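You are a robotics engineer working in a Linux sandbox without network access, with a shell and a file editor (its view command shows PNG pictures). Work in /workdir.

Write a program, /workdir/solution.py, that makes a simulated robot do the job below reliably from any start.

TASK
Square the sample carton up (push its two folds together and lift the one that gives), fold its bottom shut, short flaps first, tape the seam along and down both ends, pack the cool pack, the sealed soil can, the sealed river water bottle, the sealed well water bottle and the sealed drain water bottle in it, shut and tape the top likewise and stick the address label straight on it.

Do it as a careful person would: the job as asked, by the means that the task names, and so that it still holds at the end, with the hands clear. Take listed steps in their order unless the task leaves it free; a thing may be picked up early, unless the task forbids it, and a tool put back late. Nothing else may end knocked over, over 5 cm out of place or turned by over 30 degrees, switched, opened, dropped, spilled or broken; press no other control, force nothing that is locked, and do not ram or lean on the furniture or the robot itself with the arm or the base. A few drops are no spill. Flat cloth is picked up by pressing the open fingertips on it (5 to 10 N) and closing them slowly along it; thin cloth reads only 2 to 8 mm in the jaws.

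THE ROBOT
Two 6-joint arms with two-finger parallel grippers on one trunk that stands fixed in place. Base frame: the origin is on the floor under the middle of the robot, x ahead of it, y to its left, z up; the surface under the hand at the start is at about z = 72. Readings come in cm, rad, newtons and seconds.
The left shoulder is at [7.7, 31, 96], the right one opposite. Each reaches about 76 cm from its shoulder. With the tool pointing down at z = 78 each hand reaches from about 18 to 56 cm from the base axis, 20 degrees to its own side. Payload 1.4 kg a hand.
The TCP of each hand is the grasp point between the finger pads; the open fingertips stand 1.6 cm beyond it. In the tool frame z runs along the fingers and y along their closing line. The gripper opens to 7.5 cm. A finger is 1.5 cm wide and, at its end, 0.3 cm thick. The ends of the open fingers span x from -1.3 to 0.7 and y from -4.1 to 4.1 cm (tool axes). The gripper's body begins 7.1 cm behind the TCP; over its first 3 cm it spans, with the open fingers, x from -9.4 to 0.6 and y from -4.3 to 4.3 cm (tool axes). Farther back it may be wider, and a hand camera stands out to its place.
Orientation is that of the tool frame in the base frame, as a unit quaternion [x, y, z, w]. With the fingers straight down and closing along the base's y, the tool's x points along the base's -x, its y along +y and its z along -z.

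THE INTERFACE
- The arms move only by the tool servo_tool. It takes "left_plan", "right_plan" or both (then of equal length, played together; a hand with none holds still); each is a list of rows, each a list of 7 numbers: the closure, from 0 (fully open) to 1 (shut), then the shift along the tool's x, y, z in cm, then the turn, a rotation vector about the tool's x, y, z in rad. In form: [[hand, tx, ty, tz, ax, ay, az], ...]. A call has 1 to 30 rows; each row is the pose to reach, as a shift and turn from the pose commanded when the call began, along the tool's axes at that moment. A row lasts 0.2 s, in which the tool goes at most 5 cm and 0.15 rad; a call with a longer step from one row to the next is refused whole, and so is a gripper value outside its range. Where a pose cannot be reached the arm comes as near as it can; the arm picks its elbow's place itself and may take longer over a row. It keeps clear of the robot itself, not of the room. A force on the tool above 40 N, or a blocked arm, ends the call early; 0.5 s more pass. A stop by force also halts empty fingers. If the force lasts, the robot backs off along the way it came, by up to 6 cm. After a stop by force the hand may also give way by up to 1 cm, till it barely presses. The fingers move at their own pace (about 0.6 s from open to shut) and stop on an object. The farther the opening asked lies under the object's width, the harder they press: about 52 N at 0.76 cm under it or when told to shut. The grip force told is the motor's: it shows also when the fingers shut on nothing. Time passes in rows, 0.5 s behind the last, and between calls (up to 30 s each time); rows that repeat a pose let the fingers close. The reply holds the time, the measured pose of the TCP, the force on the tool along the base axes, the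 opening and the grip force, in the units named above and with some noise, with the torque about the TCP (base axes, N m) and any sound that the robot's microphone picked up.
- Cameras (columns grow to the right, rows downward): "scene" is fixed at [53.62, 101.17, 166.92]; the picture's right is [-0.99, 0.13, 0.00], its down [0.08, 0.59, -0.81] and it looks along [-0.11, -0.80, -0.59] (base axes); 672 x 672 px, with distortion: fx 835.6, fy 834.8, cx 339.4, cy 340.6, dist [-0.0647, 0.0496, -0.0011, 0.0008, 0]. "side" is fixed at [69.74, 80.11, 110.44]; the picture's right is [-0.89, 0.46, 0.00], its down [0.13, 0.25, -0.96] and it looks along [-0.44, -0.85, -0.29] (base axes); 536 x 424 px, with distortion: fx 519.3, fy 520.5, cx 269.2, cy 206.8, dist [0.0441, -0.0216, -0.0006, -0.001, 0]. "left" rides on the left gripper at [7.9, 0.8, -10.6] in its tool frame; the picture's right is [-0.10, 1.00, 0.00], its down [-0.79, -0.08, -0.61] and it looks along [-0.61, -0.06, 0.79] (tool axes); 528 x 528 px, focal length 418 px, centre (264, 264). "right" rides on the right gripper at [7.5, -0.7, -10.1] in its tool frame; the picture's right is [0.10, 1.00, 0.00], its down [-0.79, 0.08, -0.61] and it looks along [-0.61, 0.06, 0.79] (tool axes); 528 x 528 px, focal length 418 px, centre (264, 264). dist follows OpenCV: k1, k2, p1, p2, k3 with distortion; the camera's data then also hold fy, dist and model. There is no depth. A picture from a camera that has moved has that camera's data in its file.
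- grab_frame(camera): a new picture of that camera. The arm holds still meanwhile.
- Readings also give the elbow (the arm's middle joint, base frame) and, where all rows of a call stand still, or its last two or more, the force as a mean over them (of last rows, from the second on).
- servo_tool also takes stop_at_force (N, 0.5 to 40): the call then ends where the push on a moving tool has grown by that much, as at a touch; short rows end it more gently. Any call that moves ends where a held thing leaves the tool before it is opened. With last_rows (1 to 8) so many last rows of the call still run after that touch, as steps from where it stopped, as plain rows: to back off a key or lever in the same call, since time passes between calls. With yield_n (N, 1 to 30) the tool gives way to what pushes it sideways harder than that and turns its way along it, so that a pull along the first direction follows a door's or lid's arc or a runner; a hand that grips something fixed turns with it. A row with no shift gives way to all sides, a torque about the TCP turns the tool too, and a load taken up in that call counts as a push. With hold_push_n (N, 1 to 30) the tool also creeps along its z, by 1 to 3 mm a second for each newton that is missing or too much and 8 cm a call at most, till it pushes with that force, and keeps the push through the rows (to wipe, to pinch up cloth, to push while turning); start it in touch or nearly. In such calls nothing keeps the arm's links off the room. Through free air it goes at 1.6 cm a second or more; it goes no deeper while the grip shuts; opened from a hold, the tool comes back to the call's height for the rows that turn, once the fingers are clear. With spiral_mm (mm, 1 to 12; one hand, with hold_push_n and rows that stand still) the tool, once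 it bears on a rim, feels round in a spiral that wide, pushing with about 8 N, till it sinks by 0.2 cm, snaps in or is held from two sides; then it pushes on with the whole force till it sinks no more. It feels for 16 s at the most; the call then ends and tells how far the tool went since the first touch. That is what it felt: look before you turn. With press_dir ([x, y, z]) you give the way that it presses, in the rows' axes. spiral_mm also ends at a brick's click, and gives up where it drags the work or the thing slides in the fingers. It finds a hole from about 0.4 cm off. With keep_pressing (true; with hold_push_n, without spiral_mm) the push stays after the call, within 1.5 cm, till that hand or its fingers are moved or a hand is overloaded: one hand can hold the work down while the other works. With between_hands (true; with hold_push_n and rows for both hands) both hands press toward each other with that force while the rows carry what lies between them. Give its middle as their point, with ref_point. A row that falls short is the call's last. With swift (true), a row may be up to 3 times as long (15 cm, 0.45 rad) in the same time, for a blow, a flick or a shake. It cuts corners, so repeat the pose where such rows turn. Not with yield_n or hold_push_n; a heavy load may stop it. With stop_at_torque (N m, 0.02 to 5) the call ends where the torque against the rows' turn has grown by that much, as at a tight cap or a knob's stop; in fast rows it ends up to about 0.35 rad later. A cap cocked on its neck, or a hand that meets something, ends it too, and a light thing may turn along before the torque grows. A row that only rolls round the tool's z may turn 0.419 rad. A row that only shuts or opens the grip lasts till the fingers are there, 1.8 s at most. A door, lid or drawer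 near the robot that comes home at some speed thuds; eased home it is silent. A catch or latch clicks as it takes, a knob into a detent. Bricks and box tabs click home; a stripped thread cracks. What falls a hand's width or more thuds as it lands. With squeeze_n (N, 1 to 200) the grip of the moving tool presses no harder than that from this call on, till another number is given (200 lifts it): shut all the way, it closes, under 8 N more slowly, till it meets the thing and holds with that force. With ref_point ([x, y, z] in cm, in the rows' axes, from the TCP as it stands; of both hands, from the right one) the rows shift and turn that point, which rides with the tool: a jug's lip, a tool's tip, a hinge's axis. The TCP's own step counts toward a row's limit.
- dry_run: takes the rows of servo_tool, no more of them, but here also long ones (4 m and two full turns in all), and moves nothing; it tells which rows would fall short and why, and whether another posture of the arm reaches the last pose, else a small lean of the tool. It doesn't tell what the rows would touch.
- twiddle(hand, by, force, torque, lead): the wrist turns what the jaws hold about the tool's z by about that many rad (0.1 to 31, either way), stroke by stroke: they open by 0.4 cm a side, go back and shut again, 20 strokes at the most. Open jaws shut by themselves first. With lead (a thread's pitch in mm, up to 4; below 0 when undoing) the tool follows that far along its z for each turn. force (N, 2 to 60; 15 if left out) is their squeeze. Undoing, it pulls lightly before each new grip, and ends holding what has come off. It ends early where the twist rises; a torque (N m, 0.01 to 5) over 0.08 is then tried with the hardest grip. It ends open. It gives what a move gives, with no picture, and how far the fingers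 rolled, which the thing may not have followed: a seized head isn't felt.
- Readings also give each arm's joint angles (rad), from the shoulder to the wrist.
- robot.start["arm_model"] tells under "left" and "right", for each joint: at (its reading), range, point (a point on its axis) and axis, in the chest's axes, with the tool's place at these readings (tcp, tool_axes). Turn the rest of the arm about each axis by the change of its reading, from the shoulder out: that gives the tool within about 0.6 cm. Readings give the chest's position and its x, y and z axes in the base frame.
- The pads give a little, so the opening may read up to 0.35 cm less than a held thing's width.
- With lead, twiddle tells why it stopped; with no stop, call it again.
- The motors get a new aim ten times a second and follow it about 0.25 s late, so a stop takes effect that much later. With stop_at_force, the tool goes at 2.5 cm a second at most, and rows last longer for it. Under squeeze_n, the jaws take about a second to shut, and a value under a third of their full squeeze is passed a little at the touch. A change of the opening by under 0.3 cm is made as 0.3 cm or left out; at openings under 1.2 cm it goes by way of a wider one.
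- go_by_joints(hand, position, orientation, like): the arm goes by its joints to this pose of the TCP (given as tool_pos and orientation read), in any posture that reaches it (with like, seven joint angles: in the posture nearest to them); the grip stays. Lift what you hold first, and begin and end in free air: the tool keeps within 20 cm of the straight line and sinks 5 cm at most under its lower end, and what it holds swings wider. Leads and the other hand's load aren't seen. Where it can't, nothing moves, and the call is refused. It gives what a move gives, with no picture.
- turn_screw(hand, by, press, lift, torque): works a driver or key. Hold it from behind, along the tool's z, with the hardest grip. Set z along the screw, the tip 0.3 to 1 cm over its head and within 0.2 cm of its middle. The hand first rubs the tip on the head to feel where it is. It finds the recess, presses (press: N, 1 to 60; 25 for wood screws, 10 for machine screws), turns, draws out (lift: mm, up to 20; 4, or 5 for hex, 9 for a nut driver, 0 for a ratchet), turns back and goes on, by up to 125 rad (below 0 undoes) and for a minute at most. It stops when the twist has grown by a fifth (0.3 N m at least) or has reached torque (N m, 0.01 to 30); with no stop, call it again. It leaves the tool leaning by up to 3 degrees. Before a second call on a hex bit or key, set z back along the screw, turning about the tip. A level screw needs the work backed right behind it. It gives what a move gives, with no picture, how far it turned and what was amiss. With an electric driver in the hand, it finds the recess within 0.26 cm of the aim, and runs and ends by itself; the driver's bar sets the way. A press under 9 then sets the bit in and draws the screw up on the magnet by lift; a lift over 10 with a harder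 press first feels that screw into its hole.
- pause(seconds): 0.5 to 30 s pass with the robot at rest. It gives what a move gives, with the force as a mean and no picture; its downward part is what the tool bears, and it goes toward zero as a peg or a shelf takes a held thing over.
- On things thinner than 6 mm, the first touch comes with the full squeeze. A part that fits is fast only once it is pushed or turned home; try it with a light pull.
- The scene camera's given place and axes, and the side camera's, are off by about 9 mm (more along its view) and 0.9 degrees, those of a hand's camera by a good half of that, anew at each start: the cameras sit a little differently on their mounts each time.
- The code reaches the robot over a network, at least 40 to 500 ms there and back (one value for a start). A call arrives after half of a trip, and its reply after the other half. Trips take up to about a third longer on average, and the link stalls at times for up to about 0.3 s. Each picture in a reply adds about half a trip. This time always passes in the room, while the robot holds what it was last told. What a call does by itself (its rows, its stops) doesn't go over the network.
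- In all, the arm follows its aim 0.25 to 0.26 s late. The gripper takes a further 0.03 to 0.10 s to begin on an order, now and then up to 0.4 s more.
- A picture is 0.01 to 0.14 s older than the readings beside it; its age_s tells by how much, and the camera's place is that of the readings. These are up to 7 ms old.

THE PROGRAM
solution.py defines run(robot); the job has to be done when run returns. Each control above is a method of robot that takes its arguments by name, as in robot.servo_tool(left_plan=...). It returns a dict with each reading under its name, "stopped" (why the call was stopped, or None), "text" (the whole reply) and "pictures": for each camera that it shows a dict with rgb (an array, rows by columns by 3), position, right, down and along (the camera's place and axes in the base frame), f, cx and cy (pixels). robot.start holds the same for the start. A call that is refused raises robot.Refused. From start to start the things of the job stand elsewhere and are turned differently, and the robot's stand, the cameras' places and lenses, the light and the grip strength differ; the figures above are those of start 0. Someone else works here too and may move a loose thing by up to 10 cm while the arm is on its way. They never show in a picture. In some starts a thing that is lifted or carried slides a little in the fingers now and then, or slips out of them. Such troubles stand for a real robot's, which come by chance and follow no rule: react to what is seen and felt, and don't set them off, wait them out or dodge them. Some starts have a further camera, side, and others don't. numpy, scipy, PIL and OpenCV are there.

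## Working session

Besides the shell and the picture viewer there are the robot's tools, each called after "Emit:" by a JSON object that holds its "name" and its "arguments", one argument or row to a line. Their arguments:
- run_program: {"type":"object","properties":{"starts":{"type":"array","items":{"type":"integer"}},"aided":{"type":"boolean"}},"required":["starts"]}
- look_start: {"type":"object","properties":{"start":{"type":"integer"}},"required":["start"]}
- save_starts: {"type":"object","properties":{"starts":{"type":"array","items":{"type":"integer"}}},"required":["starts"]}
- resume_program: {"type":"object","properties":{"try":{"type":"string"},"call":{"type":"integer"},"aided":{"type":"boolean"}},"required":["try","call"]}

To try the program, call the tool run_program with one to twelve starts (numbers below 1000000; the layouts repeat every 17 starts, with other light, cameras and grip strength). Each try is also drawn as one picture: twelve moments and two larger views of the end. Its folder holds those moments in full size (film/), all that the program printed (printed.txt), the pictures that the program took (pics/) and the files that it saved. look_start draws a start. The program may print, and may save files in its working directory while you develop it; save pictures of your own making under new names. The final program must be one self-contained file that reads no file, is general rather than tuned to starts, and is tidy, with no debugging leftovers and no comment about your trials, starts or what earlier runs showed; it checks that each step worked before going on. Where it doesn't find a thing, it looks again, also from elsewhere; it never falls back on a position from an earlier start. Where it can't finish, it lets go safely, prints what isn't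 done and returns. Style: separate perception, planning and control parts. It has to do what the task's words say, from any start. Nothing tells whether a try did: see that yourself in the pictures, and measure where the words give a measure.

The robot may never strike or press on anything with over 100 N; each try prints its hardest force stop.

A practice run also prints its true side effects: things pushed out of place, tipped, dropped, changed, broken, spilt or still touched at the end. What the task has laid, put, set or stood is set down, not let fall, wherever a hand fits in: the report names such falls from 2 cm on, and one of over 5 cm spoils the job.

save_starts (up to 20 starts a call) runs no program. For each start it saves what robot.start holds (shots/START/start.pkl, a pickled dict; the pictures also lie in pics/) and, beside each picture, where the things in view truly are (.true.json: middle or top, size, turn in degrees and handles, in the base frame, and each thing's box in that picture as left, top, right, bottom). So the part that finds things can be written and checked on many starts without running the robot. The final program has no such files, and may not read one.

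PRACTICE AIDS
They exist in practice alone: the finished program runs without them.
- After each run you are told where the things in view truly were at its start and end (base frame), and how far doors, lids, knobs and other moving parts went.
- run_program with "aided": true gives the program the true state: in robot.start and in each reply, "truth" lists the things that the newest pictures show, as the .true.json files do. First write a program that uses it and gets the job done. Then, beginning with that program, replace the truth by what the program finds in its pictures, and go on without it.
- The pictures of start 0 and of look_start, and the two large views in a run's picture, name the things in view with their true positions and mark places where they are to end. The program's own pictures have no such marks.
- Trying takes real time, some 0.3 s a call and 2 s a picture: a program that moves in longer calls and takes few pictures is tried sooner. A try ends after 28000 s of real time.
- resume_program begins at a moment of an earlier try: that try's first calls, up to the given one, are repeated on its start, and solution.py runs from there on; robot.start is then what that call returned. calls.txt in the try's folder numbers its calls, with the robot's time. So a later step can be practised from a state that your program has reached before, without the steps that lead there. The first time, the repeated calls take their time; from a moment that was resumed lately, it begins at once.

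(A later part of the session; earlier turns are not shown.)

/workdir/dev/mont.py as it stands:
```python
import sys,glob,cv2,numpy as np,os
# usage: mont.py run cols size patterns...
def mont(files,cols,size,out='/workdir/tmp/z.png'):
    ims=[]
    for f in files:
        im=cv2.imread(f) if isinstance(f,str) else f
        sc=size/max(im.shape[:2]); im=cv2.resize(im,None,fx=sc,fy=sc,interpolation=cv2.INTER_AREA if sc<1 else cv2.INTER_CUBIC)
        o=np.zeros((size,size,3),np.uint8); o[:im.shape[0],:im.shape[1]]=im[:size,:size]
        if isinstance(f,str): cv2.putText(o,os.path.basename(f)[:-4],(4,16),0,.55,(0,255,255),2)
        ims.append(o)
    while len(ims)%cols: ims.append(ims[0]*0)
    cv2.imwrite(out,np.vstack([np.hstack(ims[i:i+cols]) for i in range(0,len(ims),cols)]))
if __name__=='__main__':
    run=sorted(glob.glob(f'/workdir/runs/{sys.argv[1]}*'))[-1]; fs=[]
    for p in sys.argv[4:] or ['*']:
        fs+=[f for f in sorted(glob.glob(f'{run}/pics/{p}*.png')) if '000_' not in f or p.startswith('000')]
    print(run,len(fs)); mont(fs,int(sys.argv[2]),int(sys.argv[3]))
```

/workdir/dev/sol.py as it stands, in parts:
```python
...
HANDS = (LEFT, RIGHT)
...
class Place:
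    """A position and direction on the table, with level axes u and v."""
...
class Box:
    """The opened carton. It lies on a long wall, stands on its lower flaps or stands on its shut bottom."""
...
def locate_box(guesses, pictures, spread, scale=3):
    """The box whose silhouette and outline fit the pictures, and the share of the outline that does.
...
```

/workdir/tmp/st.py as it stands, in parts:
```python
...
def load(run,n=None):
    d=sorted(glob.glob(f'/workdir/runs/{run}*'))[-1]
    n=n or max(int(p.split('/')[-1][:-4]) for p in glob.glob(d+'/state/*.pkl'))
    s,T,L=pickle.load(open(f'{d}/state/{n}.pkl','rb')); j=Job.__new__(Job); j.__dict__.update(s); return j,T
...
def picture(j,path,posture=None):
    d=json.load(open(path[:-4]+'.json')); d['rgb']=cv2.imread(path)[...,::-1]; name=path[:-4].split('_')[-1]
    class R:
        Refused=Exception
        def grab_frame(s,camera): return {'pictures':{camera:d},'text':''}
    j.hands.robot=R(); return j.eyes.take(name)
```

```bash
cd /workdir; cat src/d_perception.py
```

```text
# =====================================================================================================
# Perception
# =====================================================================================================

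def log_colours(rgb):
    """Per pixel: log of red over green, of blue over green, and of green."""
    logs = np.log(cv2.GaussianBlur(rgb.astype(np.float32), (0, 0), 0.8) + 4)
    return np.stack([logs[..., 0] - logs[..., 1], logs[..., 2] - logs[..., 1], logs[..., 1]], -1)


def table_colour(colours):
    """The colour of the green table top in this picture, or None if little of it shows."""
    red, blue, light = np.moveaxis(colours, -1, 0)
    green = (np.abs(red + blue + 0.38) < 0.22) & (np.abs(red - blue) < 0.4) & (light > 4.3)
    return np.median(colours[green], 0) if green.sum() > 8000 else None


def classify(colours):
    """Classes of pixels, from colours taken relative to the table's."""
    red, blue, light = np.moveaxis(colours, -1, 0)
    violet = blue + 0.45 * red
    rules = [(RED, (red > 0.5) & (blue > -0.2)),
             (GREEN, (red < -0.24) & (blue < -0.12)),
             (BLUE, (blue > 0.36) & (violet > 0.34) & (red < 0.05)),
             (AZURE, (blue > 0.24) & (red < -0.17)),
             (CARD, (0.79 * red - 0.61 * blue > 0.23) & (blue < -0.1) & (light > -1.3)),
             (TABLE, (red + blue < 0.085) & (np.abs(red - blue) < 0.22) & (light > -0.9)),
             (DARK, light < -0.55),
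             (PALE, light > 0.05)]
    return np.select([rule for _, rule in rules], [kind for kind, _ in rules], PLAIN).astype(np.uint8)


def camera_pose(data):
    left, _, right = np.linalg.svd(np.array([data['right'], data['down'], data['along']], float).T)
    return np.array(data['position'], float), left @ right


class Picture:
    """The classes of a picture's pixels, with the camera that took it."""

    def __init__(self, name, data, classes, posture):
        self.name, self.classes = name, classes
        self.posture = posture                  # of a hand: joint readings, wrench and drag
        self.pos, self.rot = camera_pose(data)
        self.focal = np.array([data['f'], data.get('fy', data['f'])], float)
        self.centre = np.array([data['cx'], data['cy']], float)
        self.distortion = np.array(data.get('dist', np.zeros(5)), float)

    def depth(self, points):
        return (points - self.pos) @ self.rot[:, 2]

    def project(self, points):
        seen = (points - self.pos) @ self.rot
        xy = np.clip(seen[..., :2] / np.maximum(seen[..., 2:], 0.1), -3, 3)
        if self.distortion.any():
            k1, k2, p1, p2, k3 = self.distortion
            square = np.minimum((xy ** 2).sum(-1, keepdims=True), 1.2)
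            xy = xy * (1 + square * (k1 + square * (k2 + square * k3)) + 2 * xy @ [[p2], [p1]]) + square * [p2, p1]
        return xy * self.focal + self.centre

    def sample(self, pixels):
        rows, columns = self.classes.shape
        x, y = np.moveaxis(np.rint(pixels).astype(int), -1, 0)
        inside = (x >= 0) & (x < columns) & (y >= 0) & (y < rows)
        return np.where(inside, self.classes[np.clip(y, 0, rows - 1), np.clip(x, 0, columns - 1)], HIDDEN)

    def classes_at(self, points):
        return np.where(self.depth(points) > 3, self.sample(self.project(points)), HIDDEN)

    def hide(self, centres, radii, only=SEEN):
        """Mark as hidden the pixels of some classes that these spheres cover."""
        cover = np.zeros(self.classes.shape, np.uint8)
        for pixel, depth, radius in zip(self.project(centres), self.depth(centres), radii):
            if depth > radius + 0.5:
                cv2.circle(cover, tuple(int(x) for x in pixel), int(self.focal[0] * radius / depth), 1, -1)
        self.classes[(cover > 0) & among(self.classes, only)] = HIDDEN


def among(classes, wanted):
    return np.isin(np.arange(HIDDEN + 1), list(wanted))[classes]


BEAM_BALLS = patch((-6, 13.7), (-41.3, 41.3), 82.4, 3.0)


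class Eyes:
    """Takes pictures and knows where the cameras truly are."""

    def __init__(self, hands):
        self.hands = hands
        self.told_mounts, self.reference = {}, {}
        self.mount_errors = {name: np.zeros(6) for name in (*HANDS, 'scene')}
        for hand in HANDS:
            pos, rot = hands.read_pose(hand)
            eye, axes = camera_pose(hands.reading['pictures'][hand])
            self.told_mounts[hand] = (eye - pos) @ rot, rot.T @ axes
        self.told_mounts['scene'] = camera_pose(hands.reading['pictures']['scene'])

    def mount(self, name):
        """A hand camera's pose in its tool frame, or the scene camera's in the base frame."""
        (pos, rot), error = self.told_mounts[name], self.mount_errors[name]
        return pos + error[:3], rot @ from_rotvec(error[3:])

    def aim_cameras(self, pictures):
        """Give the pictures their cameras' true poses."""
        for name in self.told_mounts:
            own = [picture for picture in pictures if picture.name == name]
            pos, rot = (np.array([part] * len(own)) for part in self.mount(name))
            if own and name in HANDS:
                arm, (q, wrench, drag) = self.hands.arms[name], np.stack([picture.posture for picture in own], 1)
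                origin, axes = arm.pose(q + arm.bending(q, wrench, drag))
                pos, rot = origin + apply(axes, pos), axes @ rot
            for picture, pose in zip(own, zip(pos, rot)):
                picture.pos, picture.rot = pose

    def take(self, name):
        data = self.hands.call('grab_frame', camera=name)['pictures'][name]
        colours = log_colours(data['rgb'])
        reference = table_colour(colours)
        if reference is not None:
            self.reference.setdefault(name, []).append(reference)
        reference = np.median(self.reference.get(name, [[-0.08, -0.14, 5.05]]), 0)
        posture = None
        if name in HANDS:
            (eye, axes), (offset, tilt) = camera_pose(data), self.told_mounts[name]
            joints = self.hands.arms[name].solve(eye - axes @ tilt.T @ offset, axes @ tilt.T)[0]
            posture = np.array([joints, self.hands.wrench(name), self.hands.drag[name]])
        picture = Picture(name, data, classify(colours - reference), posture)
        self.aim_cameras([picture])
        self.hide_robot(picture)
        return picture

    def hide_robot(self, picture):
        picture.hide(BEAM_BALLS, np.full(len(BEAM_BALLS), 5.0), DULL)
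        for hand in HANDS:
            centres, radii = self.hands.spheres(hand)[0][:len(RADII)], RADII
            picture.hide(centres, radii + (0.7 if hand == picture.name else 2.5), DULL)
            if hand != picture.name:
                picture.hide(centres[len(HAND):], radii[len(HAND):] + 1, {PALE})


# ---- searching by pattern

class Survey:
    """What a set of pictures shows on level planes over a square of the table."""

    CELL = 0.4

    def __init__(self, pictures, middle, reach):
        self.pictures, self.planes = pictures, {}
        self.corner, self.size = np.asarray(middle[:2]) - reach, int(2 * reach / self.CELL) + 1
        self.points = self.CELL * np.stack(np.indices((self.size, self.size)), -1) + self.corner

    def votes(self, height, wanted):
        """From -1 to 1 for each cell: whether the pictures that see it show these classes there."""
        if height not in self.planes:
            points = np.dstack([self.points, np.full(self.points.shape[:2], TABLE_Z + height)])
            self.planes[height] = np.array([picture.classes_at(points) for picture in self.pictures], np.uint8)
        classes = self.planes[height]
        seen = (classes != HIDDEN).sum(0)
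        return ((2 * among(classes, wanted).sum(0) - seen) / np.maximum(seen, 1)).astype(np.float32)

    def search(self, thing, yaws=None, allowed=None):
        """The place where the thing's pattern fits best, and how well, up to 1."""
        if yaws is None:
            yaws = np.arange(0, thing.period, 6) if thing.period else [0]
        pad = int(34 / self.CELL)
        maps = [np.pad(self.votes(points[0, 2], wanted), pad) for points, wanted in thing.pattern]
        best = None, -1.0
        for yaw in yaws:
            score = np.zeros((self.size, self.size), np.float32)
            for (points, _), votes in zip(thing.pattern, maps):
                shifts = pad + np.rint(points @ spin(2, math.radians(yaw)).T / self.CELL).astype(int)
                score += sum(votes[i:i + self.size, j:j + self.size] for i, j, _ in shifts) / len(points)
            score = cv2.blur(score, (3, 3)) / len(maps)
            if allowed is not None:
                score[~allowed] = -1
            cell = np.unravel_index(score.argmax(), score.shape)
            if score[cell] > best[1]:
                best = Place(*self.points[cell], yaw), float(score[cell])
        return best


# ---- measuring by outline

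class Edges:
    """Points on a model's outline, each matched to an edge in a picture."""

    SPACING = 5

    def __init__(self, picture, pieces, inside, outside, reach):
        """pieces: convex sets of points, base frame; reach: how far (cm) to look for the edges."""
        self.picture = picture
        vertices = np.vstack(pieces)
        self.ends, self.shares, self.normals = self.trace(pieces)
        self.expected = len(self.shares)
        pixels = picture.project(self.points(vertices))
        span = int(np.clip(reach * picture.focal[0] / max(picture.depth(vertices.mean(0)), 8), 3, 90))
        steps = np.arange(-span - 6, span + 4)
        classes = picture.sample(pixels[:, None] + steps[:, None] * self.normals[:, None])
        within, beyond = among(classes, inside), among(classes, outside)

        def window(mask, shift):
            return mask[:, 6 + shift:7 + shift + 2 * span]

        found = (window(beyond, 0) & window(beyond, 1) & window(beyond, 2) & ~window(beyond, -1)
                 & (sum(window(within, -k).astype(int) for k in range(1, 7)) >= 3))
        gaps = sum((~window(within, -k)).astype(int) for k in (1, 2))
        nearest = np.where(found, np.abs(steps[6:-3] - 0.5), 1e3).argmin(1)
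        rows = np.arange(len(nearest))
        good = found[rows, nearest]
        offsets = steps[6:-3][nearest] - 0.5 - 0.5 * gaps[rows, nearest]
        self.visible = int((classes[:, span + 2:span + 11] != HIDDEN).all(1).sum())
        self.pixels = (pixels + offsets[:, None] * self.normals)[good]
        self.ends, self.shares, self.normals = self.ends[good], self.shares[good], self.normals[good]

    def trace(self, pieces):
        """Sample the outline of the pieces: vertex pairs, shares between them, outward normals."""
        cover = np.zeros(self.picture.classes.shape, np.uint8)
        ends, shares, normals, pixels, first = [], [], [], [], 0
        for piece in pieces:
            if self.picture.depth(piece).min() > 2:
                flat = self.picture.project(piece)
                hull = cv2.convexHull(flat.astype(np.float32), returnPoints=False)[:, 0]
                cv2.fillConvexPoly(cover, np.rint(flat[hull] * 8).astype(np.int32), 1, shift=3)
                walked = np.r_[0, np.cumsum(norm(flat[np.roll(hull, -1)] - flat[hull]))]
                marks = (np.arange(max(12, int(walked[-1] / self.SPACING))) + 0.5)
                side, share = np.divmod(np.interp(marks * walked[-1] / len(marks), walked, range(len(walked))), 1)
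                a, b = hull[side.astype(int) % len(hull)], np.roll(hull, -1)[side.astype(int) % len(hull)]
                along = unit(flat[b] - flat[a] + 1e-9)
                ends.append(first + np.c_[a, b])
                shares.append(share)
                normals.append(np.c_[along[:, 1], -along[:, 0]])
                pixels.append(flat[a] + share[:, None] * (flat[b] - flat[a]))
            first += len(piece)
        if not ends:
            return np.zeros((0, 2), int), np.zeros(0), np.zeros((0, 2))
        ends, shares, normals, pixels = (np.concatenate(part) for part in (ends, shares, normals, pixels))
        x, y = np.rint(pixels + 2 * normals).astype(int).T
        free = (x >= 0) & (x < cover.shape[1]) & (y >= 0) & (y < cover.shape[0])
        free[free] = cover[y[free], x[free]] == 0
        return ends[free], shares[free], normals[free]

    def points(self, vertices):
        a, b = vertices[self.ends[:, 0]], vertices[self.ends[:, 1]]
        return a + self.shares[:, None] * (b - a)

    def errors(self, vertices):
        """How far (pixels) the model's outline lies off the matched edges."""
        return ((self.picture.project(self.points(vertices)) - self.pixels) * self.normals).sum(-1)


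def fit_outlines(shape, start, spread, pictures, reaches=(1.2, 0.6, 0.4)):
    """Fit a model to the edges in the pictures.

    shape(numbers) gives the outlines as a Thing has them, in the base frame; `spread` tells how far
    each number may lie off `start`. Returns the numbers and the share of the outline that fits.
    """
    start, spread = np.array(start, float), np.array(spread, float)
    steps, quality = np.zeros(len(start)), 0.0
    for reach in reaches:
        matches = [[Edges(picture, *outline, reach) for picture in pictures]
                   for outline in shape(start + steps * spread)]

        def errors(trial):
            outlines = shape(start + trial * spread)
            return np.concatenate([edges.errors(np.vstack(outline[0])) for outline, row in zip(outlines, matches)
                                   for edges in row])

        steps = least_squares(lambda trial: np.r_[errors(trial), 2 * trial], steps, loss='cauchy',
                              f_scale=max(1.5, 3 * reach), max_nfev=12).x
        visible = sum(edges.visible for row in matches for edges in row)
        quality = (np.abs(errors(steps)) < 3).sum() / max(visible, 10)
    return start + steps * spread, quality


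def placed_outlines(thing, numbers):
    place = Place(*numbers)
    return [([place.world(piece) for piece in pieces], *classes) for pieces, *classes in thing.outlines]


def measure(thing, place, pictures, spread=1.0):
    """Refine a thing's place by its outline."""
    numbers, quality = fit_outlines(lambda trial: placed_outlines(thing, trial), place.numbers,
                                    [spread, spread, 6 * spread if thing.period else 1e-3], pictures)
    return Place(*numbers), quality


def is_clear(score, quality):
    """Whether a thing's pattern and outline fit well enough to act on."""
    return score > 0.45 and score + quality > 0.85


def silhouette(picture, pieces, scale):
    cover = np.zeros(np.array(picture.classes.shape) // scale, np.uint8)
    for flat, depths in zip(picture.project(pieces), picture.depth(pieces)):
        if depths.min() > 2:
            hull = cv2.convexHull(np.rint((flat + 0.5) * 8 / scale - 4).astype(np.int32))
            cv2.fillConvexPoly(cover, hull, 1, shift=3)
    return cover


def climb(score, moves):
    """The sum of whole and part moves that gives the best score, and that score."""
    steps = np.zeros(moves.shape[1])
    best = score(steps)
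    for size in (1, 0.5, 0.25, 0.12):
        for _ in range(8):
            before = best
            for move in np.vstack([moves, -moves]) * size:
                trial = score(steps + move)
                if trial > best:
                    best, steps = trial, steps + move
            if best == before:
                break
    return steps, best


def locate_box(guesses, pictures, spread, scale=3):
    """The box whose silhouette and outline fit the pictures, and the share of the outline that does.

    spread: how far each of a guess's numbers may be off.
    """
    spread, middle = np.array(spread, float), guesses[0].place.at(0, 0, 10)
    votes = [np.select([picture.classes == CARD, among(picture.classes, {DARK, HIDDEN})], [1.0, 0.0], -1.0)
             * (scale * max(10, picture.depth(middle)) / picture.focal[0]) ** 2 for picture in pictures]
    votes = [cv2.resize(vote, tuple(np.array(vote.shape[::-1]) // scale), interpolation=cv2.INTER_AREA) for vote in votes]

    def area(guess, steps):
        pieces = np.array(guess.like(guess.numbers + steps * spread).pieces())
        return sum((vote * silhouette(picture, pieces, scale)).sum()
                   for picture, vote in zip(pictures, votes)) - 2 * steps @ steps

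    fits = [(guess, *climb(partial(area, guess), np.eye(len(spread))[spread > 0])) for guess in guesses]
    box, steps, _ = max(fits, key=lambda fit: fit[2])
    numbers, quality = fit_outlines(lambda trial: [(box.like(trial).pieces(), {CARD}, SEEN - {CARD, DARK})],
                                    box.numbers + steps * spread, spread / 2, pictures)
    return box.like(numbers), quality


def find_table(survey):
    """The rectangle of the table top, with u pointing away from the robot."""
    green = cv2.morphologyEx((survey.votes(0.0, {TABLE}) > 0.3).astype(np.uint8), cv2.MORPH_OPEN, np.ones((5, 5)))
    _, labels = cv2.connectedComponents(green)
    areas = np.bincount(labels[norm(survey.points) < 80]) * survey.CELL ** 2
    top = survey.points[np.isin(labels, 1 + np.flatnonzero(areas[1:] > 60))]
    if not len(top):
        raise Setback('no table in sight')
    centre, sizes, angle = cv2.minAreaRect(top.astype(np.float32))
    return Table(Place(*centre, wrap(angle + (90 if sizes[0] > sizes[1] else 0), 180)), np.sort(sizes) / 2)


# ---- calibration

OFFSET_SPREAD = np.radians([1.0, 1.0, 1.3, 2.4, 2.2, 2.4])
MOUNT_SPREAD = np.r_[[0.45] * 3, np.radians([0.35] * 3)]
FINGER_ENDS = np.array([[0.5, -4.0, 1.6], [0.5, 4.0, 1.6]])       # open, as the hand's camera sees them


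def finger_ends(pictures):
    """The pixels of the open fingers' ends, which alone stay put in all pictures of a hand."""
    still = np.all([among(picture.classes, DULL | {HIDDEN}) for picture in pictures], 0).astype(np.uint8)
    _, labels = cv2.connectedComponents(cv2.morphologyEx(still, cv2.MORPH_OPEN, np.ones((3, 3))))
    ends = []
    for columns in (slice(60, 250), slice(280, 470)):
        y, x = np.nonzero(labels[150:300, columns] == labels[-20, labels.shape[1] // 2])
        ends.append([columns.start + x[y < y.min() + 4].mean(), 150 + y.min()] if len(y) else [np.nan] * 2)
    return np.array(ends)


def sight(thing, picture):
    """Where one uncalibrated picture shows a thing whose place is roughly known, or None."""
    yaws = thing.place.yaw + np.arange(-12, 13, 3) if thing.period else None
    survey = Survey([picture], thing.place.origin, 6 + thing.radius)
    place, score = survey.search(thing, yaws, norm(survey.points - thing.place.origin[:2]) < 6)
    if score < (0.3 if thing.period else 0.55):
        return None
    place, quality = measure(thing, place, [picture])
    return place if quality > 0.6 else None


def consensus(thing, surveys):
    """The place on which most of the single pictures' surveys agree, or None."""
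    finds = [(place, score) for place, score in (survey.search(thing) for survey in surveys) if score > 0.5]
    groups = [[(other, score) for other, score in finds if other.distance(place) < 6] for place, _ in finds]
    if not groups:
        return None
    group = max(groups, key=lambda members: sum(score ** 2 for _, score in members))
    return Place(*np.median([place.origin[:2] for place, _ in group], 0))


def calibrate(eyes, pictures, sightings):
    """Find the joints' offsets, the cameras' mounts and the things' places that explain the sightings.

    sightings: (thing, picture, the place where that picture alone shows the thing).
    """
    arms = eyes.hands.arms
    things = list(dict.fromkeys(thing for thing, _, _ in sightings))
    own = {hand: [picture for picture in pictures if picture.name == hand] for hand in HANDS}
    fingers = {hand: (own[hand][0], finger_ends(own[hand])) for hand in HANDS}
    starts = np.array([thing.place.numbers for thing in things])
    spread = np.concatenate([OFFSET_SPREAD] * 2 + [MOUNT_SPREAD] * 2 + [2 * MOUNT_SPREAD]
                            + [[10, 10, 20]] * len(things))
    matches = [(thing, Edges(picture, *placed_outlines(thing, place.numbers)[0], 0.6))
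               for thing, picture, place in sightings]

    def adopt(steps):
        parts = (steps * spread)[:30].reshape(5, 6)
        arms[LEFT].offset, arms[RIGHT].offset = parts[:2]
        eyes.mount_errors = dict(zip((*HANDS, 'scene'), parts[2:]))
        eyes.aim_cameras(pictures)
        for thing, numbers in zip(things, starts + (steps * spread)[30:].reshape(-1, 3)):
            thing.place = Place(*numbers)

    def errors(steps):
        adopt(steps)
        vertices = {thing: thing.place.world(np.vstack(thing.outlines[0][0])) for thing in things}
        parts = [edges.errors(vertices[thing]) for thing, edges in matches]
        for hand, (picture, pixels) in fingers.items():
            pos, rot = eyes.mount(hand)
            seen = (FINGER_ENDS - pos) @ rot
            parts.append(np.nan_to_num(seen[:, :2] / seen[:, 2:] * picture.focal + picture.centre - pixels).ravel())
        return parts

    # The errors along one outline go together, so a long outline counts as a few points. An outline
    # that stays far off, as when its thing was moved meanwhile, loses its weight.
    steps = np.zeros(len(spread))
    for tolerance in (60, 12, 4, 2.5):
        weights = np.concatenate([np.full(len(part), (len(part) + 1) ** -0.3 / (1 + (part / tolerance) ** 2).mean())
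                                  for part in errors(steps) if len(part)])
        steps = least_squares(lambda trial: np.r_[weights * np.concatenate(errors(trial)), trial], steps,
                              max_nfev=3).x
    return float(np.median(np.abs(np.concatenate(errors(steps)))))
```

```bash
cd /workdir; cat src/o_turn.py src/z_job.py; sed -n '/^class Box/,/^class /p' src/b_things.py
```

```text
class Turner(Taper):
    """Turning the carton over between both hands."""

    SQUEEZE, CARTON_WEIGHT = 5.0, 1.0

    def lay_on_side(self):
        """Lift the box between two fingertips, so that it swings from its flaps onto its far wall."""
        hands, box = self.hands, self.world.carton
        styles = {hand: self.style(TURN_OVER[hand], box, work=swing_of(box)) for hand in HANDS}

        def clamp(place, stop, off=0.0, squeeze=0.0, lift=0.0):
            return {hand: pivot(place, hand, *stop, *styles[hand]).shifted(sign * off * place.u)
                    .pushing(lift * Z - sign * squeeze * place.u) for hand, sign in OUTWARD.items()}

        start, top, end = SWING
        self.approach(**clamp(box.place, start, off=4.5))
        self.confirm_box(*HANDS)
        hands.move(1.2, **clamp(box.place, start, off=1.5))
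        hands.settle(*HANDS, within=0.3)
        hands.move(CREEP, **clamp(box.place, start))
        hands.move(ramp=0.7, **clamp(box.place, start, squeeze=self.SQUEEZE))
        for place, stop in ((box.place, top), (self.work, np.add(end, (0, 1)))):
            self.check_clamp()
            hands.move(0.5, 3, rest=3, **clamp(place, stop, squeeze=self.SQUEEZE, lift=self.CARTON_WEIGHT / 2))
        hands.move(CREEP, **clamp(self.work, np.add(end, (0, -0.3)), squeeze=self.SQUEEZE))
        hands.move(ramp=0.7, **clamp(self.work, end))
        felt = after_swing(self.work.moved(v=sum(map(hands.lag, HANDS)) @ self.work.v / 2))
        hands.move(0.8, **clamp(self.work, end, off=4.5))
        self.world.carton = felt
        seen = self.find_box(1, 2, or_else=[box])
        if not seen.lying:
            raise Setback('the carton has not swung round')
        if seen.place.distance(felt.place) < 2:
            self.world.carton = seen.at(seen.place.toward(felt.place, 0.5))

    def set_upright(self):
        """Stand the lying box on its shut bottom at the work place."""
        lying, standing = self.world.carton, Box(self.work, 90, on_flaps=False)
        self.park(LEFT)
        self.raise_by_flap(RIGHT, standing, *self.style(RAISE_BOX[RIGHT], (lying, standing)))
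        if self.find_box(1, 6, or_else=[lying]).lying:
            raise Setback('the carton does not stand')

    def turn_over(self):
        if self.world.carton.on_flaps:
            self.lay_on_side()
        if self.world.carton.lying:
            self.set_upright()

    def check_clamp(self):
        lag = self.hands.lag(RIGHT) - self.hands.lag(LEFT)
        if abs(lag @ self.world.carton.place.u) > 2.5 or norm(lag) > 4:
            raise Setback('the carton is not between the hands')


class Job(Labeller):
    """The whole job. Each step goes by what was last seen, so that it can be begun again after a setback."""

    TRIES = 4

    def __init__(self, robot):
        super().__init__(robot)
        self.flat_place, self.zone, self.steps_done = None, NO_SPHERES, 0

    def steps(self):
        return [('find everything on the table', self.survey),
                ('make room', self.make_room),
                ('square the carton up', self.open_carton),
                ('stand it up', self.stand_up),
                ('fold the short bottom flaps', self.fold_shorts),
                ('fold the long bottom flaps', self.fold_longs),
                ('tape the bottom', self.seal),
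                ('turn the box over', self.turn_over),
                ('pack the samples', self.fill_box),
                ('fold the short top flaps', self.fold_shorts),
                ('fold the long top flaps', self.fold_longs),
                ('tape the top', self.seal),
                ('take the label', self.take_label),
                ('stick the label on', self.stick_label),
                ('put the tape gun back', self.return_gun)]

    def make_room(self):
        """Lay the gun ready, choose where to work and clear that space."""
        self.stage_gun()
        self.flat_place, self.work, self.zone = plan_layout(self.world, self.arms)
        self.clear(self.zone)
        self.park(*HANDS)

    def fill_box(self):
        self.zone = NO_SPHERES
        self.pack()

    def let_go(self):
        """Come out of whatever the hands were doing, put down what they hold, and park."""
        hands, world, carton = self.hands, self.world, self.world.carton
        with suppress(Setback):
            hands.relax(*HANDS)
        if self.holds_gun() and hands.gap(RIGHT) < 1:
            self.lose_gun()
        if carton is not world.flat:
            world.carton = carton.at(angles=[0] * 4)                # flaps may spring up
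        try:
            for hand in (RIGHT, LEFT):
                self.withdraw(hand)
            if self.holds_gun():
                self.park(LEFT)
                self.lay_gun()
            elif any(load.weight for load in hands.loads.values()):
                self.regain(self.carry)
            self.park(*HANDS)
        finally:
            world.carton = carton

    def take_step(self, name, step):
        """Returns whether the step has worked, at once or after setbacks."""
        before = self.world.carton
        for attempt in range(self.TRIES):
            try:
                if attempt:
                    self.let_go()
                if attempt and self.steps_done:
                    self.find_carton(before)
                if self.steps_done > 1:
                    self.check_things()
                    self.clear(self.zone)
                before = self.world.carton if self.world.carton is self.world.flat else self.world.carton.at()
                step()
                return True
            except Setback as setback:
                print(f'Setback while trying to {name}: {setback}')
        return False

    def run(self):
        for name, step in self.steps()[self.steps_done:]:
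            if not self.take_step(name, step):
                break
            self.steps_done += 1
        with suppress(Setback):
            self.let_go()
        left = [name for name, _ in self.steps()[self.steps_done:]]
        print('Not done: ' + '; '.join(left) if left else 'The carton is packed, taped and labelled.')


def run(robot):
    Job(robot).run()
class Box:
    """The opened carton. It lies on a long wall, stands on its lower flaps or stands on its shut bottom."""

    name = 'carton'

    def __init__(self, place, shear, lying=False, on_flaps=True):
        self.place, self.shear, self.lying, self.on_flaps = place, shear, lying, on_flaps
        self.angles = dict.fromkeys(SIDES, 0.0)                     # of the upper flaps; 90 is shut

    @property
    def middle(self):
        """The height of the walls' middle."""
        return FLAT_SIDE if self.on_flaps else LONG_HINGE + BOARD / 2

    @property
    def top(self):
        """The height of the upper face when it is shut."""
        return self.middle + LONG_HINGE + BOARD / 2

    @property
    def numbers(self):
        return np.array([*self.place.numbers, self.shear, *self.angles.values()])

    def like(self, numbers):
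        box = Box(Place(*numbers[:3]), numbers[3], self.lying, self.on_flaps)
        box.angles = dict(zip(SIDES, numbers[4:]))
        return box

    def at(self, place=None, shear=None, angles=None):
        return self.like([*(place or self.place).numbers, shear or self.shear, *(angles or self.angles.values())])

    def upright(self):
        return Box(self.place, self.shear, on_flaps=False)

    def panels(self):
        """The walls, with the lower flaps, and the upper flaps."""
        a, b, panels = HALF_LENGTH * X, HALF_WIDTH * heading(self.shear), []
        for side, middle, along in zip(SIDES, (a, b, -a, -b), (b, -a, -b, a)):
            hinge, out, angle = LONG_HINGE if side % 180 else SHORT_HINGE, np.cross(unit(along), Z), self.angles[side]
            panels += [panel(middle, along, out, Z, -hinge - (FLAP if self.on_flaps else BOARD / 2), hinge),
                       panel(middle + hinge * Z, along - 0.35 * unit(along), cos(angle) * out + sin(angle) * Z,
                             cos(angle) * Z - sin(angle) * out, 0, FLAP)]
        if not self.on_flaps:
            panels.append(panel(-LONG_HINGE * Z, a, Z, Y, -HALF_WIDTH, HALF_WIDTH))
        rot = self.place.rot @ spin(0, math.pi / 2 * self.lying)
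        centre = self.place.origin + (rot @ b + BOARD / 2 * Z if self.lying else self.middle * Z)
        return [Solid(centre + rot @ solid.centre, solid.half, rot @ solid.rot) for solid in panels]

    def pieces(self):
        return [solid.centre + (CORNERS * solid.half) @ solid.rot.T for solid in self.panels()]

    def solids(self):
        corners = self.place.local(np.vstack(self.pieces()))
        return [Solid.on(self.place, *np.c_[corners.min(0), corners.max(0)])]

    def on_flap(self, side, angle, radius, along=0.0, proud=0.0):
        """A point on an upper flap at this angle, and the way that folds the flap further."""
        out = heading(self.place.yaw + side)
        half, hinge = (HALF_WIDTH, LONG_HINGE) if side % 180 else (HALF_LENGTH, SHORT_HINGE)
        push = -cos(angle) * out - sin(angle) * Z
        return (self.place.at(0, 0, self.middle + hinge) + half * out + along * np.cross(Z, out)
                + radius * (cos(angle) * Z - sin(angle) * out) - proud * push), push
```

```bash
cd /workdir; cat dev/devrun.py; cat tmp/st.py; cat dev/summ dev/lq; ls runs | tail -12
```

```text
"""dev harness: logging, checkpoints, truth. dev/todo.py: RESUME=(try,call) or None; main(job)"""
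import sys,os,glob,pickle,shutil,traceback,time
import sol
from sol import *
np.set_printoptions(precision=1,suppress=True,linewidth=200)
class Done(BaseException): pass
class S: n=0; truth={}; last={}; job=None; free=[]; pics=False; watch=False; shown={}; at=np.zeros(5)
short=lambda n:n.replace('sample ','').replace('sealed ','').replace('red ','').replace('carton leaflet','leaflet')
def note(r):
    if 'truth' in r: S.last={short(x['name']):x for x in r['truth']}; S.truth.update(S.last)
f=lambda v,n=1:','.join(f'{x:.{n}f}' for x in v)
def where():
    fr=[x for x in traceback.extract_stack() if x.filename.endswith(('sol.py','todo.py')) and x.name not in ('call','send','play','move','follow','grip','take','relax','settle','travel','main','<lambda>')]
    return f'{fr[-1].name}:{fr[-1].lineno}' if fr else 'todo'
_call,_send=Hands.call,Hands.send
def call(s,name,**k):
    S.n+=1; r=_call(s,name,**k); note(r); S.reply=r
    if name=='grab_frame' and S.pics: print(f'#{S.n} pic',k['camera'],where())
    return r
def send(s,rows,opt):
    err=''
    try: _send(s,rows,opt)
    except Stopped as e: err='STOP '+str(e)[:90]; raise
    finally:
        out=[]
        for h,(_,_,g) in rows[-1].items():
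            p=s.pose(h); out.append(f"{h[0].upper()} {f(g.point(),0)} e{f(p.point()-g.point())} a{np.degrees(norm(to_rotvec(p.rot@g.rot.T))):.0f} g{s.gap(h):.1f}"+(f' F{f(g.wrench[:3],0)}' if g.wrench.any() else ''))
            if not g.wrench.any() and not s.loads[h].weight and not err: S.free.append((h,s.arms[h].solve(*s.command[h])[0],s.read_joints(h),s.drag[h].copy(),where()))
            if h==RIGHT and s.loads[h].weight>3 and isinstance(S.job.world.carton,Box): b=S.job.world.carton; out.append('roller '+f(b.place.local(p.point(HELD_ROLLER))-b.top*Z)+roller_truth(b))
        x=[l[:110] for l in S.reply['text'].split('\n') if not l.startswith(('t:','stops so far','stopped in','left_','right_','chest','left joints allow','right joints allow','head pan'))]
        print(f'#{S.n}',where(),' | '.join(out),err,*x)
        if S.watch and 'carton' in S.last: flaps(True)
Hands.call,Hands.send=call,send
_take=Packer.take_item
def take_item(s,c): print('carry',c.item.name,c.hand,c.dip,c.shift,round(c.pick_head),c.foot,c.set_head,round(c.merit,1),c.final); return _take(s,c)
Packer.take_item=take_item
mark=lambda r:[r['t']/20,*r['left_tool_pos'],*r['right_tool_pos'],*r['left_orientation'],*r['right_orientation']]
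def lookup(r):
    best=(9e9,)
    for p in sorted(glob.glob('/workdir/runs/*/state/index.txt')):
        for l in open(p):
            n,*m=map(float,l.split()); d=norm(np.array(m)-mark(r))
            if d<best[0]+.002: best=d,p.replace('index.txt',f'{int(n)}.pkl'),int(n)
    print('resume',best); assert best[0]<6,best; return best[1:]
def checkpoint(tag=''):
    os.makedirs('state',exist_ok=True); h=S.job.hands; r,h.robot=h.robot,None; h.reading={k:v for k,v in h.reading.items() if k!='pictures'}
    pickle.dump((S.job.__dict__,S.truth,S.last),open(f'state/{S.n}.pkl','wb')); h.robot=r
    open('state/index.txt','a').write(' '.join(map(str,[S.n,*mark(h.reading)]))+'\n'); print(f'== checkpoint {S.n} {tag} t={h.reading["t"]:.0f}')
def snap(cam='scene'): S.job.hands.call('grab_frame',camera=cam)
def say(*a): print(*a); print(*a,file=S.out)
def off(thing):
    x=S.truth.get(thing.name)
    if x is None or thing.place is None: return np.full(3,np.nan)
    d=thing.place.numbers-[*x['centre'][:2],x['yaw']]; return np.r_[d[:2],wrap(d[2],thing.period) if thing.period else 0]
def flaps(news=False):
    c=S.truth['carton']; s=f"   T {c['centre']} yaw {c['yaw']:.0f} tilt {c['tilt']}{'' if 'carton' in S.last else ' (old)'} |"
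    for k,x in sorted(S.last.items()):
        if 'now' in x and k.startswith('carton'):
            w=k.split()[1:]; key=w[0][0].upper()+w[1][0]
            if not news or abs(S.shown.get(key,0)-x['now'])>1.5: s+=' '+key+f"={x['now']:.0f}"; S.shown[key]=x['now']
    now=np.r_[c['centre'],c['yaw']/4,c['tilt']/4]
    if not news or not s.endswith('|') or norm(now-S.at)>.35: print(s); S.at=now
def run(robot):
    for n in ('todo','sol'): shutil.copy(f'/workdir/dev/{n}.py',f'{n}_copy.py')
    S.out=sys.stdout; sys.stdout=open('log.txt','w',buffering=1)
    import todo
    try:
        cls=getattr(sol,'Job',Worker)
        if robot.start.get('t',1)>0.01:
            p,n=lookup(robot.start); d,S.truth,S.last=pickle.load(open(p,'rb'))
            S.job=cls.__new__(cls); S.job.__dict__.update(d); S.job.hands.robot=robot; S.n=n
        else: S.job=cls(robot); note(robot.start)
        todo.main(S.job)
    except Done: pass
    except Exception:
        say('ABORT',''.join(traceback.format_exception(*sys.exc_info())[-3:])[-600:])
        try: snap()
        except Exception: pass
    finally:
        checkpoint('end'); pickle.dump(S.free,open('free.pkl','wb')); sys.stdout=S.out
def true_box(box):
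    T=S.truth; c={k:np.array(T['carton'+k]['centre']) if 'carton'+k in S.last else None for k in ('',' back wall',' left wall',' right wall')}
    f,b,l,r=c.values(); yaw=T['carton']['yaw']
    if box.lying:
        sh=[x['now'] for k,x in S.last.items() if k in('carton left wall','carton right wall')]
        return np.array([*T['carton']['centre'][:2],yaw,sh[0] if sh else np.nan,0,0,0,0])
    mid=(f+b)/2 if f is not None and b is not None else (l+r)/2 if l is not None and r is not None else np.full(3,np.nan)
    yaw=box.place.yaw+wrap(yaw-box.place.yaw,180); sh=[x['now'] for k,x in S.last.items() if k in('carton left wall','carton right wall')]
    s=(bearing(b-f)-yaw)%180 if f is not None and b is not None else np.nan
    end='bottom' if box.on_flaps else 'top'; names=('right','back','left','front') if box.on_flaps else ('right','front','left','back')
    return np.array([*mid[:2],yaw,s]+[S.last.get(f'carton {n} {end} flap',{}).get('now',np.nan) for n in names])
def boxerr(tag=''):
    b=S.job.world.carton; t=true_box(b); print('   box',tag,b.numbers,'err',b.numbers-t,S.job.scores.get('box'))

def roller_truth(b): return ''
import sys,pickle,glob,time; sys.path.insert(0,'/workdir/dev')
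import sol
from sol import *
from plan import why
np.set_printoptions(precision=1,suppress=True,linewidth=220)
def load(run,n=None):
    d=sorted(glob.glob(f'/workdir/runs/{run}*'))[-1]
    n=n or max(int(p.split('/')[-1][:-4]) for p in glob.glob(d+'/state/*.pkl'))
    s,T,L=pickle.load(open(f'{d}/state/{n}.pkl','rb')); j=Job.__new__(Job); j.__dict__.update(s); return j,T
import json
def picture(j,path,posture=None):
    d=json.load(open(path[:-4]+'.json')); d['rgb']=cv2.imread(path)[...,::-1]; name=path[:-4].split('_')[-1]
    class R:
        Refused=Exception
        def grab_frame(s,camera): return {'pictures':{camera:d},'text':''}
    j.hands.robot=R(); return j.eyes.take(name)
#!/bin/bash
# summary of runs: checkpoints, setbacks, aborts
for d in /workdir/runs/$1*; do echo "--- $(basename $d): $(grep '^== ' $d/log.txt | awk '{printf "%s@%s ", $4, $3}')"; grep -h "Setback\|Trying\|ABORT\|Error\|MOVED\|Not done\|labelled\|thud\|FAILED" $d/log.txt | cut -c1-${2:-150}; done
#!/bin/bash
# quiet log: hide uneventful single-hand moves
grep -v "^#[^|]*e-\?0\.[0-9],-\?0\.[0-9],-\?0\.[0-9] a[0-3] g[0-9.]* $" /workdir/runs/$1/log.txt | cut -c1-${3:-190} | tail -${2:-100}
111_start2
112_start2
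113_start2
114_start2
115_start2
116_start2
117_start2
118_start2
119_start2
120_start2
121_start2
122_start4
```

```bash
cd /workdir; ls runs | grep -E "^1(0[5-9]|10)"; grep -n "find_box\|   box\|Setback\|checkpoint" runs/109_start7/log.txt | tail -32 | cut -c1-200; sed -n '/^def raising_zone/,/^def [a-z_]*(/p;/^def plan_raising/,/^def [a-z_]*(/p' src/g_layout.py; sed -n '/def clear/,/def pack/p' src/k_items.py
```

```text
105_start0
106_start0
107_start0
108_start14
108_start2
108_start3
108_start7
109_start14
109_start2
109_start4
109_start7
110_start2
27:== checkpoint 44 1 find everything on the table  cpu=11 t=104
56:== checkpoint 74 2 make room  cpu=19 t=188
93:   box  [  44.5    5.8 -106.9   50.6    2.3    4.2    1.2    0.5] err [-0.1  0.2  1.1  0.8  2.3  4.2  1.2  0.5] (np.float64(0.9272237196765498), 2)
95:== checkpoint 112 3 square the carton up  cpu=2 t=274
102:Setback while trying to stand it up: the flap is not in the fingers
109:   box  [  48.2    4.7 -103.7   50.2    6.2    2.6    1.1    3.2] err [-0.3  0.1  0.3  1.5  6.2  2.6  1.1  3.2] (np.float64(0.8176943699731903), 2)
126:   box  [ 35.9  -6.8 -89.3  47.6  17.2   3.2   4.6   3.4] err [ 0.8  0.1 -0.3 -0.1 17.3  1.7  4.6  3.3] (np.float64(0.9665653495440729), 2)
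128:== checkpoint 144 4 stand it up  cpu=2 t=358
170:   box  [ 39.4 -10.9 -57.9  85.2  18.    5.   62.6  -2.7] err [  0.9  -0.2   1.1  -3.   18.4   3.6 -30.4  -1.3] (np.float64(0.9028776978417267), 2)
195:   box  [ 39.1 -11.3 -59.1  86.8  62.2  -1.3  63.2  -0.7] err [ 0.2  0.1  0.9 -0.9  4.1 -0.3 -9.2  0.7] (np.float64(0.9900662251655629), 2)
197:== checkpoint 192 5 fold the short bottom flaps  cpu=2 t=454
230:   box  [ 39.5 -11.7 -59.1  88.7  89.   31.   87.8  45.2] err [ 0.8  0.3 -0.1  0.4  1.4  3.2 -0.3  8.2] (np.float64(0.8801498127340824), 2)
233:   box  [ 38.8 -11.8 -58.6  87.7  87.6  30.   88.   45.7] err [ 0.   0.2  0.4 -0.6 -0.   2.2 -0.1  8.7] (np.float64(0.7848605577689243), 2)
235:== checkpoint 221 6 fold the long bottom flaps  cpu=1 t=528
249:   box  [ 37.8 -12.1 -56.7  91.5  90.   90.1  90.   90. ] err [ 0.1  0.6 -0.7  3.4  0.   0.5  0.  -0.3] (np.float64(1.0445544554455446), 2)
286:   box  [ 38.3 -12.7 -55.9  88.5  90.1  91.   90.1  90.6] err [0.6 0.1 0.1 0.3 0.1 0.7 0.1 0.4] (np.float64(0.6206088992974239), 2)
288:== checkpoint 279 7 tape the bottom  cpu=3 t=696
306:   box  [ 41.7  -9.6 -59.4  92.7   5.6  -4.7   1.2   7.7] err [ 0.3 -0.4  0.6  4.5  5.6 -4.7  1.2  7.7] (np.float64(0.9275766016713092), 2)
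319:   box  [ 42.6  -9.4 -59.8  93.1   1.2 -17.8   5.9  13.7] err [ -2.6  -2.4   1.2   4.9   1.2 -17.8   5.9  13.7] (np.float64(0.8451178451178452), 2)
320:Setback while trying to turn the box over: the carton does not stand
327:   box  [ 42.7  -9.4 -59.9  91.9   5.8 -22.4   6.2  18.5] err [ -2.5  -2.4   1.1   3.7   5.8 -22.4   6.2  18.5] (np.float64(0.7619047619047619), 2)
333:Setback while trying to turn the box over: the flap is not in the fingers
341:   box  [ 47.3  -5.4 -56.5  89.8  -0.3 -20.2   4.9   4.6] err [ -2.6  -1.7   0.5   1.6  -0.3 -20.2   4.9   4.6] (np.float64(0.8815028901734104), 2)
347:Setback while trying to turn the box over: the flap is not in the fingers
354:   box  [ 51.1  -2.1 -56.3  87.8  -2.3 -21.3   6.7   9.3] err [ -3.3  -1.3   0.7  -0.4  -2.3 -21.3   6.7   9.3] (np.float64(0.784741144414169), 2)
359:Setback while trying to turn the box over: the flap is not in the fingers
361:== checkpoint 358 7 turn the box over FAILED cpu=5 t=876
368:== checkpoint 364 end t=887
def plan_raising(arms, lying, place, solids):
    """How to stand the lying tube up at a place: the room, the hand, its style and the standing tube."""
    best = (-np.inf,)
    for twist in (0, -15, 12, -30):
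        standing = Box(place.moved(yaw=twist), lying.shear)
        room = min(3, clearance(tube_sweep(lying, standing), 0.0, solids + TRUNK) + 1,
                   *(Motion(hand, lambda box: [pinch_end(box, hand).opened(5).backed(off) for off in (0, PINCH_HOVER)])
                     .rate(arms[hand], standing, solids)[1][0] for hand in HANDS))
        for hand in HANDS:
            (style,), (ease_of_arm,) = RAISE_BOX[hand].rate(arms[hand], (lying, standing), solids)
            if min(room, ease_of_arm) > best[0] + 0.2:
                best = min(room, ease_of_arm), hand, style, standing
    return best


def raising_zone(lying, hand, style, standing, berth=BERTH):
def raising_zone(lying, hand, style, standing, berth=BERTH):
    return np.vstack([as_spheres(tube_sweep(lying, standing), berth), FORK_FLAP[hand].sweep(lying, style)])


def plan_squaring(world, arms, work, zone):
    def clear(self, zone):
        """Move all items out of the spheres that the work needs."""
        for _ in range(8):
            for item in in_the_way(self.world, zone)[:1]:
                self.put_aside(item, zone)

    def pack(self):
```

```bash
cd /workdir; grep -n "^FLAP\|^HALF\|^LONG_HINGE\|^FLAT\|BOARD =" src/*.py; sed -n 296,325p runs/109_start7/log.txt | cut -c1-210; ls runs/109_start7/pics | tail -42 | grep png | tr '\n' ' '; ls runs/109_start7/state
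```

```text
src/b_things.py:159:HALF_LENGTH, HALF_WIDTH, BOARD = 11.7, 8.18, 0.36                   # of the walls' middle planes
src/b_things.py:160:FLAP, LONG_HINGE, SHORT_HINGE = 8.05, 5.07, 4.7                     # hinges: from the walls' middle
src/b_things.py:161:FLAT_ENDS, FLAT_SIDE = (-11.55, 27.6), LONG_HINGE + FLAP
#290 lay_on_side:3044 L 31,-3,90 e-0.1,-0.2,0.0 a0 g0.0 F3,-4,0 | R 45,-23,90 e-0.1,0.2,-0.1 a1 g0.0 F-3,4,0 
   T [37.9, -12.9, 93.2] yaw -56 tilt 167 |
#291 lay_on_side:3044 L 35,1,85 e-0.2,-0.2,-0.1 a0 g0.0 F3,-4,0 | R 47,-20,85 e-0.3,0.3,0.3 a1 g0.0 F-3,4,0 
   T [41.1, -9.2, 88.9] yaw -60 tilt 178 |
#292 lay_on_side:3045 L 35,1,84 e0.1,-0.4,0.5 a2 g0.0 F3,-4,0 | R 47,-20,84 e0.2,0.2,0.6 a1 g0.0 F-3,4,0 
   T [41.5, -9.4, 88.5] yaw -59 tilt 180 |
#293 lay_on_side:3046 L 35,1,84 e-0.5,0.1,-0.3 a1 g0.0 | R 47,-20,84 e-0.0,0.2,0.3 a1 g0.0 
#294 lay_on_side:3048 L 33,5,84 e-0.2,-0.0,-0.1 a0 g0.0 | R 49,-24,84 e0.3,-0.1,0.4 a1 g0.0 
#296 look_at:2297 R 27,-21,108 e0.0,-0.2,0.1 a1 g7.5 
#297 look_at:2297 R 27,-21,108 e0.0,-0.2,0.1 a1 g7.5 
   box  [ 41.7  -9.6 -59.4  92.7   5.6  -4.7   1.2   7.7] err [ 0.3 -0.4  0.6  4.5  5.6 -4.7  1.2  7.7] (np.float64(0.9275766016713092), 2)
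#299 park:2247 L 37,51,111 e-0.1,0.0,0.3 a0 g0.0 
#300 approach:2256 R 29,-16,96 e-0.1,0.0,-0.2 a1 g5.6 
#303 raise_by_flap:2676 R 45,-7,94 e0.0,0.2,0.1 a0 g0.9 
   T [51.8, -3.1, 88.0] yaw -59 tilt 141 |
#304 raise_by_flap:2677 R 45,-7,94 e0.0,0.2,0.1 a0 g0.3 
   T [52.0, -3.0, 88.2] yaw -60 tilt 142 |
#305 raise_by_flap:2681 R 45,-7,90 e-0.0,-0.0,0.1 a0 g0.3 
   T [45.8, -6.6, 79.2] yaw -60 tilt 97 | Ft=4
#306 raise_by_flap:2682 R 45,-7,90 e0.1,0.0,0.1 a1 g1.9 
   T [45.1, -7.1, 77.2] yaw -61 tilt 90 | Ft=2
#307 raise_by_flap:2684 R 47,-6,94 e-0.2,0.1,-0.3 a1 g3.5 
#309 look_at:2297 R 31,-21,110 e0.2,-0.2,-0.0 a1 g7.5 
   box  [ 42.6  -9.4 -59.8  93.1   1.2 -17.8   5.9  13.7] err [ -2.6  -2.4   1.2   4.9   1.2 -17.8   5.9  13.7] (np.float64(0.8451178451178452), 2)
Setback while trying to turn the box over: the carton does not stand
#312 let_go:3182 L 37,51,111 e-0.2,0.0,0.3 a0 g0.0 | R 31,-21,110 e0.2,-0.2,-0.0 a1 g7.5 
#313 withdraw:2262 R 31,-21,110 e0.2,-0.2,-0.0 a1 g7.5 
#314 withdraw:2262 L 37,51,111 e-0.2,0.1,0.3 a0 g1.6 
#315 park:2247 R 37,-51,111 e-0.3,0.2,-0.0 a1 g7.5 
#317 look_at:2297 R 32,-21,114 e-0.1,0.2,0.0 a0 g7.5 
340_scene.png 342_right.png 343_scene.png 348_scene.png 351_right.png 352_scene.png 355_scene.png 356_right.png 359_scene.png 365_scene.png 368_right.png 369_scene.png 372_scene.png 373_right.png 376_scene.png 382_scene.png 384_right.png 385_scene.png 387_scene.png 388_right.png 391_scene.png 112.pkl
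144.pkl
192.pkl
221.pkl
279.pkl
358.pkl
364.pkl
44.pkl
74.pkl
index.txt
```

```bash
cd /workdir; sed -n 305,312p runs/109_start7/calls.txt | cut -c1-150; ls runs/109_start7/pics | grep png | tail -32 | head -14 | tr '\n' ' '; cat dev/at.py | head -30
```

```text
305 760.5 s servo_tool
306 762.0 s servo_tool
307 765.1 s servo_tool
308 765.3 s grab_frame
309 768.5 s servo_tool
310 768.6 s grab_frame
311 769.3 s grab_frame
312 770.5 s servo_tool
271_right.png 308_scene.png 311_right.png 312_scene.png 315_scene.png 316_left.png 317_right.png 327_scene.png 330_right.png 333_scene.png 334_right.png 340_scene.png 342_right.png 343_scene.png # at.py RUN first last cols size [cams] : pictures taken between two calls, cropped about the box
import sys,glob,json,re; sys.path.insert(0,'/workdir/dev')
from mont import *; from base import load
run=sorted(glob.glob(f'/workdir/runs/{sys.argv[1]}*'))[-1]; a,b=map(int,sys.argv[2:4])
calls=[int(l.split()[0]) for l in open(run+'/calls.txt') if 'grab_frame' in l]
fs=[f for f in sorted(glob.glob(run+'/pics/*.png'),key=lambda f:int(os.path.basename(f).split('_')[0])) if '/000_' not in f]
calls=calls[len(calls)-len(fs):]; ims=[]; cams=sys.argv[6].split(',') if len(sys.argv)>6 else None
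for n,f in zip(calls,fs):
    cam=f.split('_')[-1][:-4]
    if a<=n<=b and (not cams or cam in cams):
        im=cv2.imread(f)
        if len(sys.argv)>7:
            P=np.array(sys.argv[7:10],float); c=load(f[:-4]); s=int(c.K[0,0]*float(sys.argv[10])/np.linalg.norm(P-c.pos)); im=cv2.getRectSubPix(im,(2*s,2*s),tuple(map(float,c.proj(P))))
        im=cv2.resize(im,(int(sys.argv[5]),)*2,interpolation=cv2.INTER_CUBIC); cv2.putText(im,f'{n} {cam}',(4,16),0,.55,(0,255,255),2); ims.append(im)
print(len(ims)); os.system('rm -f /workdir/tmp/z.png'); mont(ims,int(sys.argv[4]),int(sys.argv[5]))
```

```bash
cd /workdir; dev/build; cat > tmp/t1.py <<'EOF'
from st import *
j,T=load('109_start7',279)
R='/workdir/runs/109_start7/pics/'
j.hands.drag={h:np.zeros(6) for h in HANDS}
pics=[picture(j,R+n) for n in ('327_scene.png','330_right.png')]
lying=Box(Place(41.7,-9.6,-59.4),90,lying=True,on_flaps=False); standing=Box(j.work,90,on_flaps=False)
print(j.work.numbers)
import sol
_c=sol.climb
def climb(s,m):
    r=_c(s,m); print('   climb',r[0],round(r[1],1)); return r
sol.climb=climb
for fl in (6,2.5,1):
    b,q=locate_box([standing,lying],pics,[3,3,8,1]+[fl]*4); print(fl,b.lying,b.numbers,q)
EOF
cd tmp; python3 t1.py; cd ..; python3 dev/at.py 109_start7 308 310 2 500 scene,right 42 -9 82 24
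```

```text
[ 40. -10. -60.]
   climb [-0.9 -0.1  0.   0.1 -0.4  0.5  2.1 -0. ] 1062.6
   climb [ 0.   0.  -0.1  1.5  0.9 -0.   0.6  1.5] 1075.5
6 True [ 41.7  -9.6 -59.5  92.3   5.4  -5.3   2.5   7.7] 0.9559228650137741
   climb [-0.8 -0.4  0.  -0.1  0.9  1.1  2.8  0.1] 1067.1
   climb [ 0.   0.1  0.   1.6  1.  -0.1  0.8  1.2] 1068.8
2.5 True [ 41.7  -9.6 -59.5  92.3   5.2  -5.4   2.3   7.8] 0.9772727272727273
   climb [-0.8 -0.5  0.1 -0.4  1.2  0.5  0.8  0. ] 1049.5
   climb [0.  0.1 0.  1.6 0.4 0.  0.5 0.1] 1062.8
1 True [ 41.7  -9.6 -59.4  92.4   5.6  -0.    0.7   7.3] 0.9194444444444444
2
```

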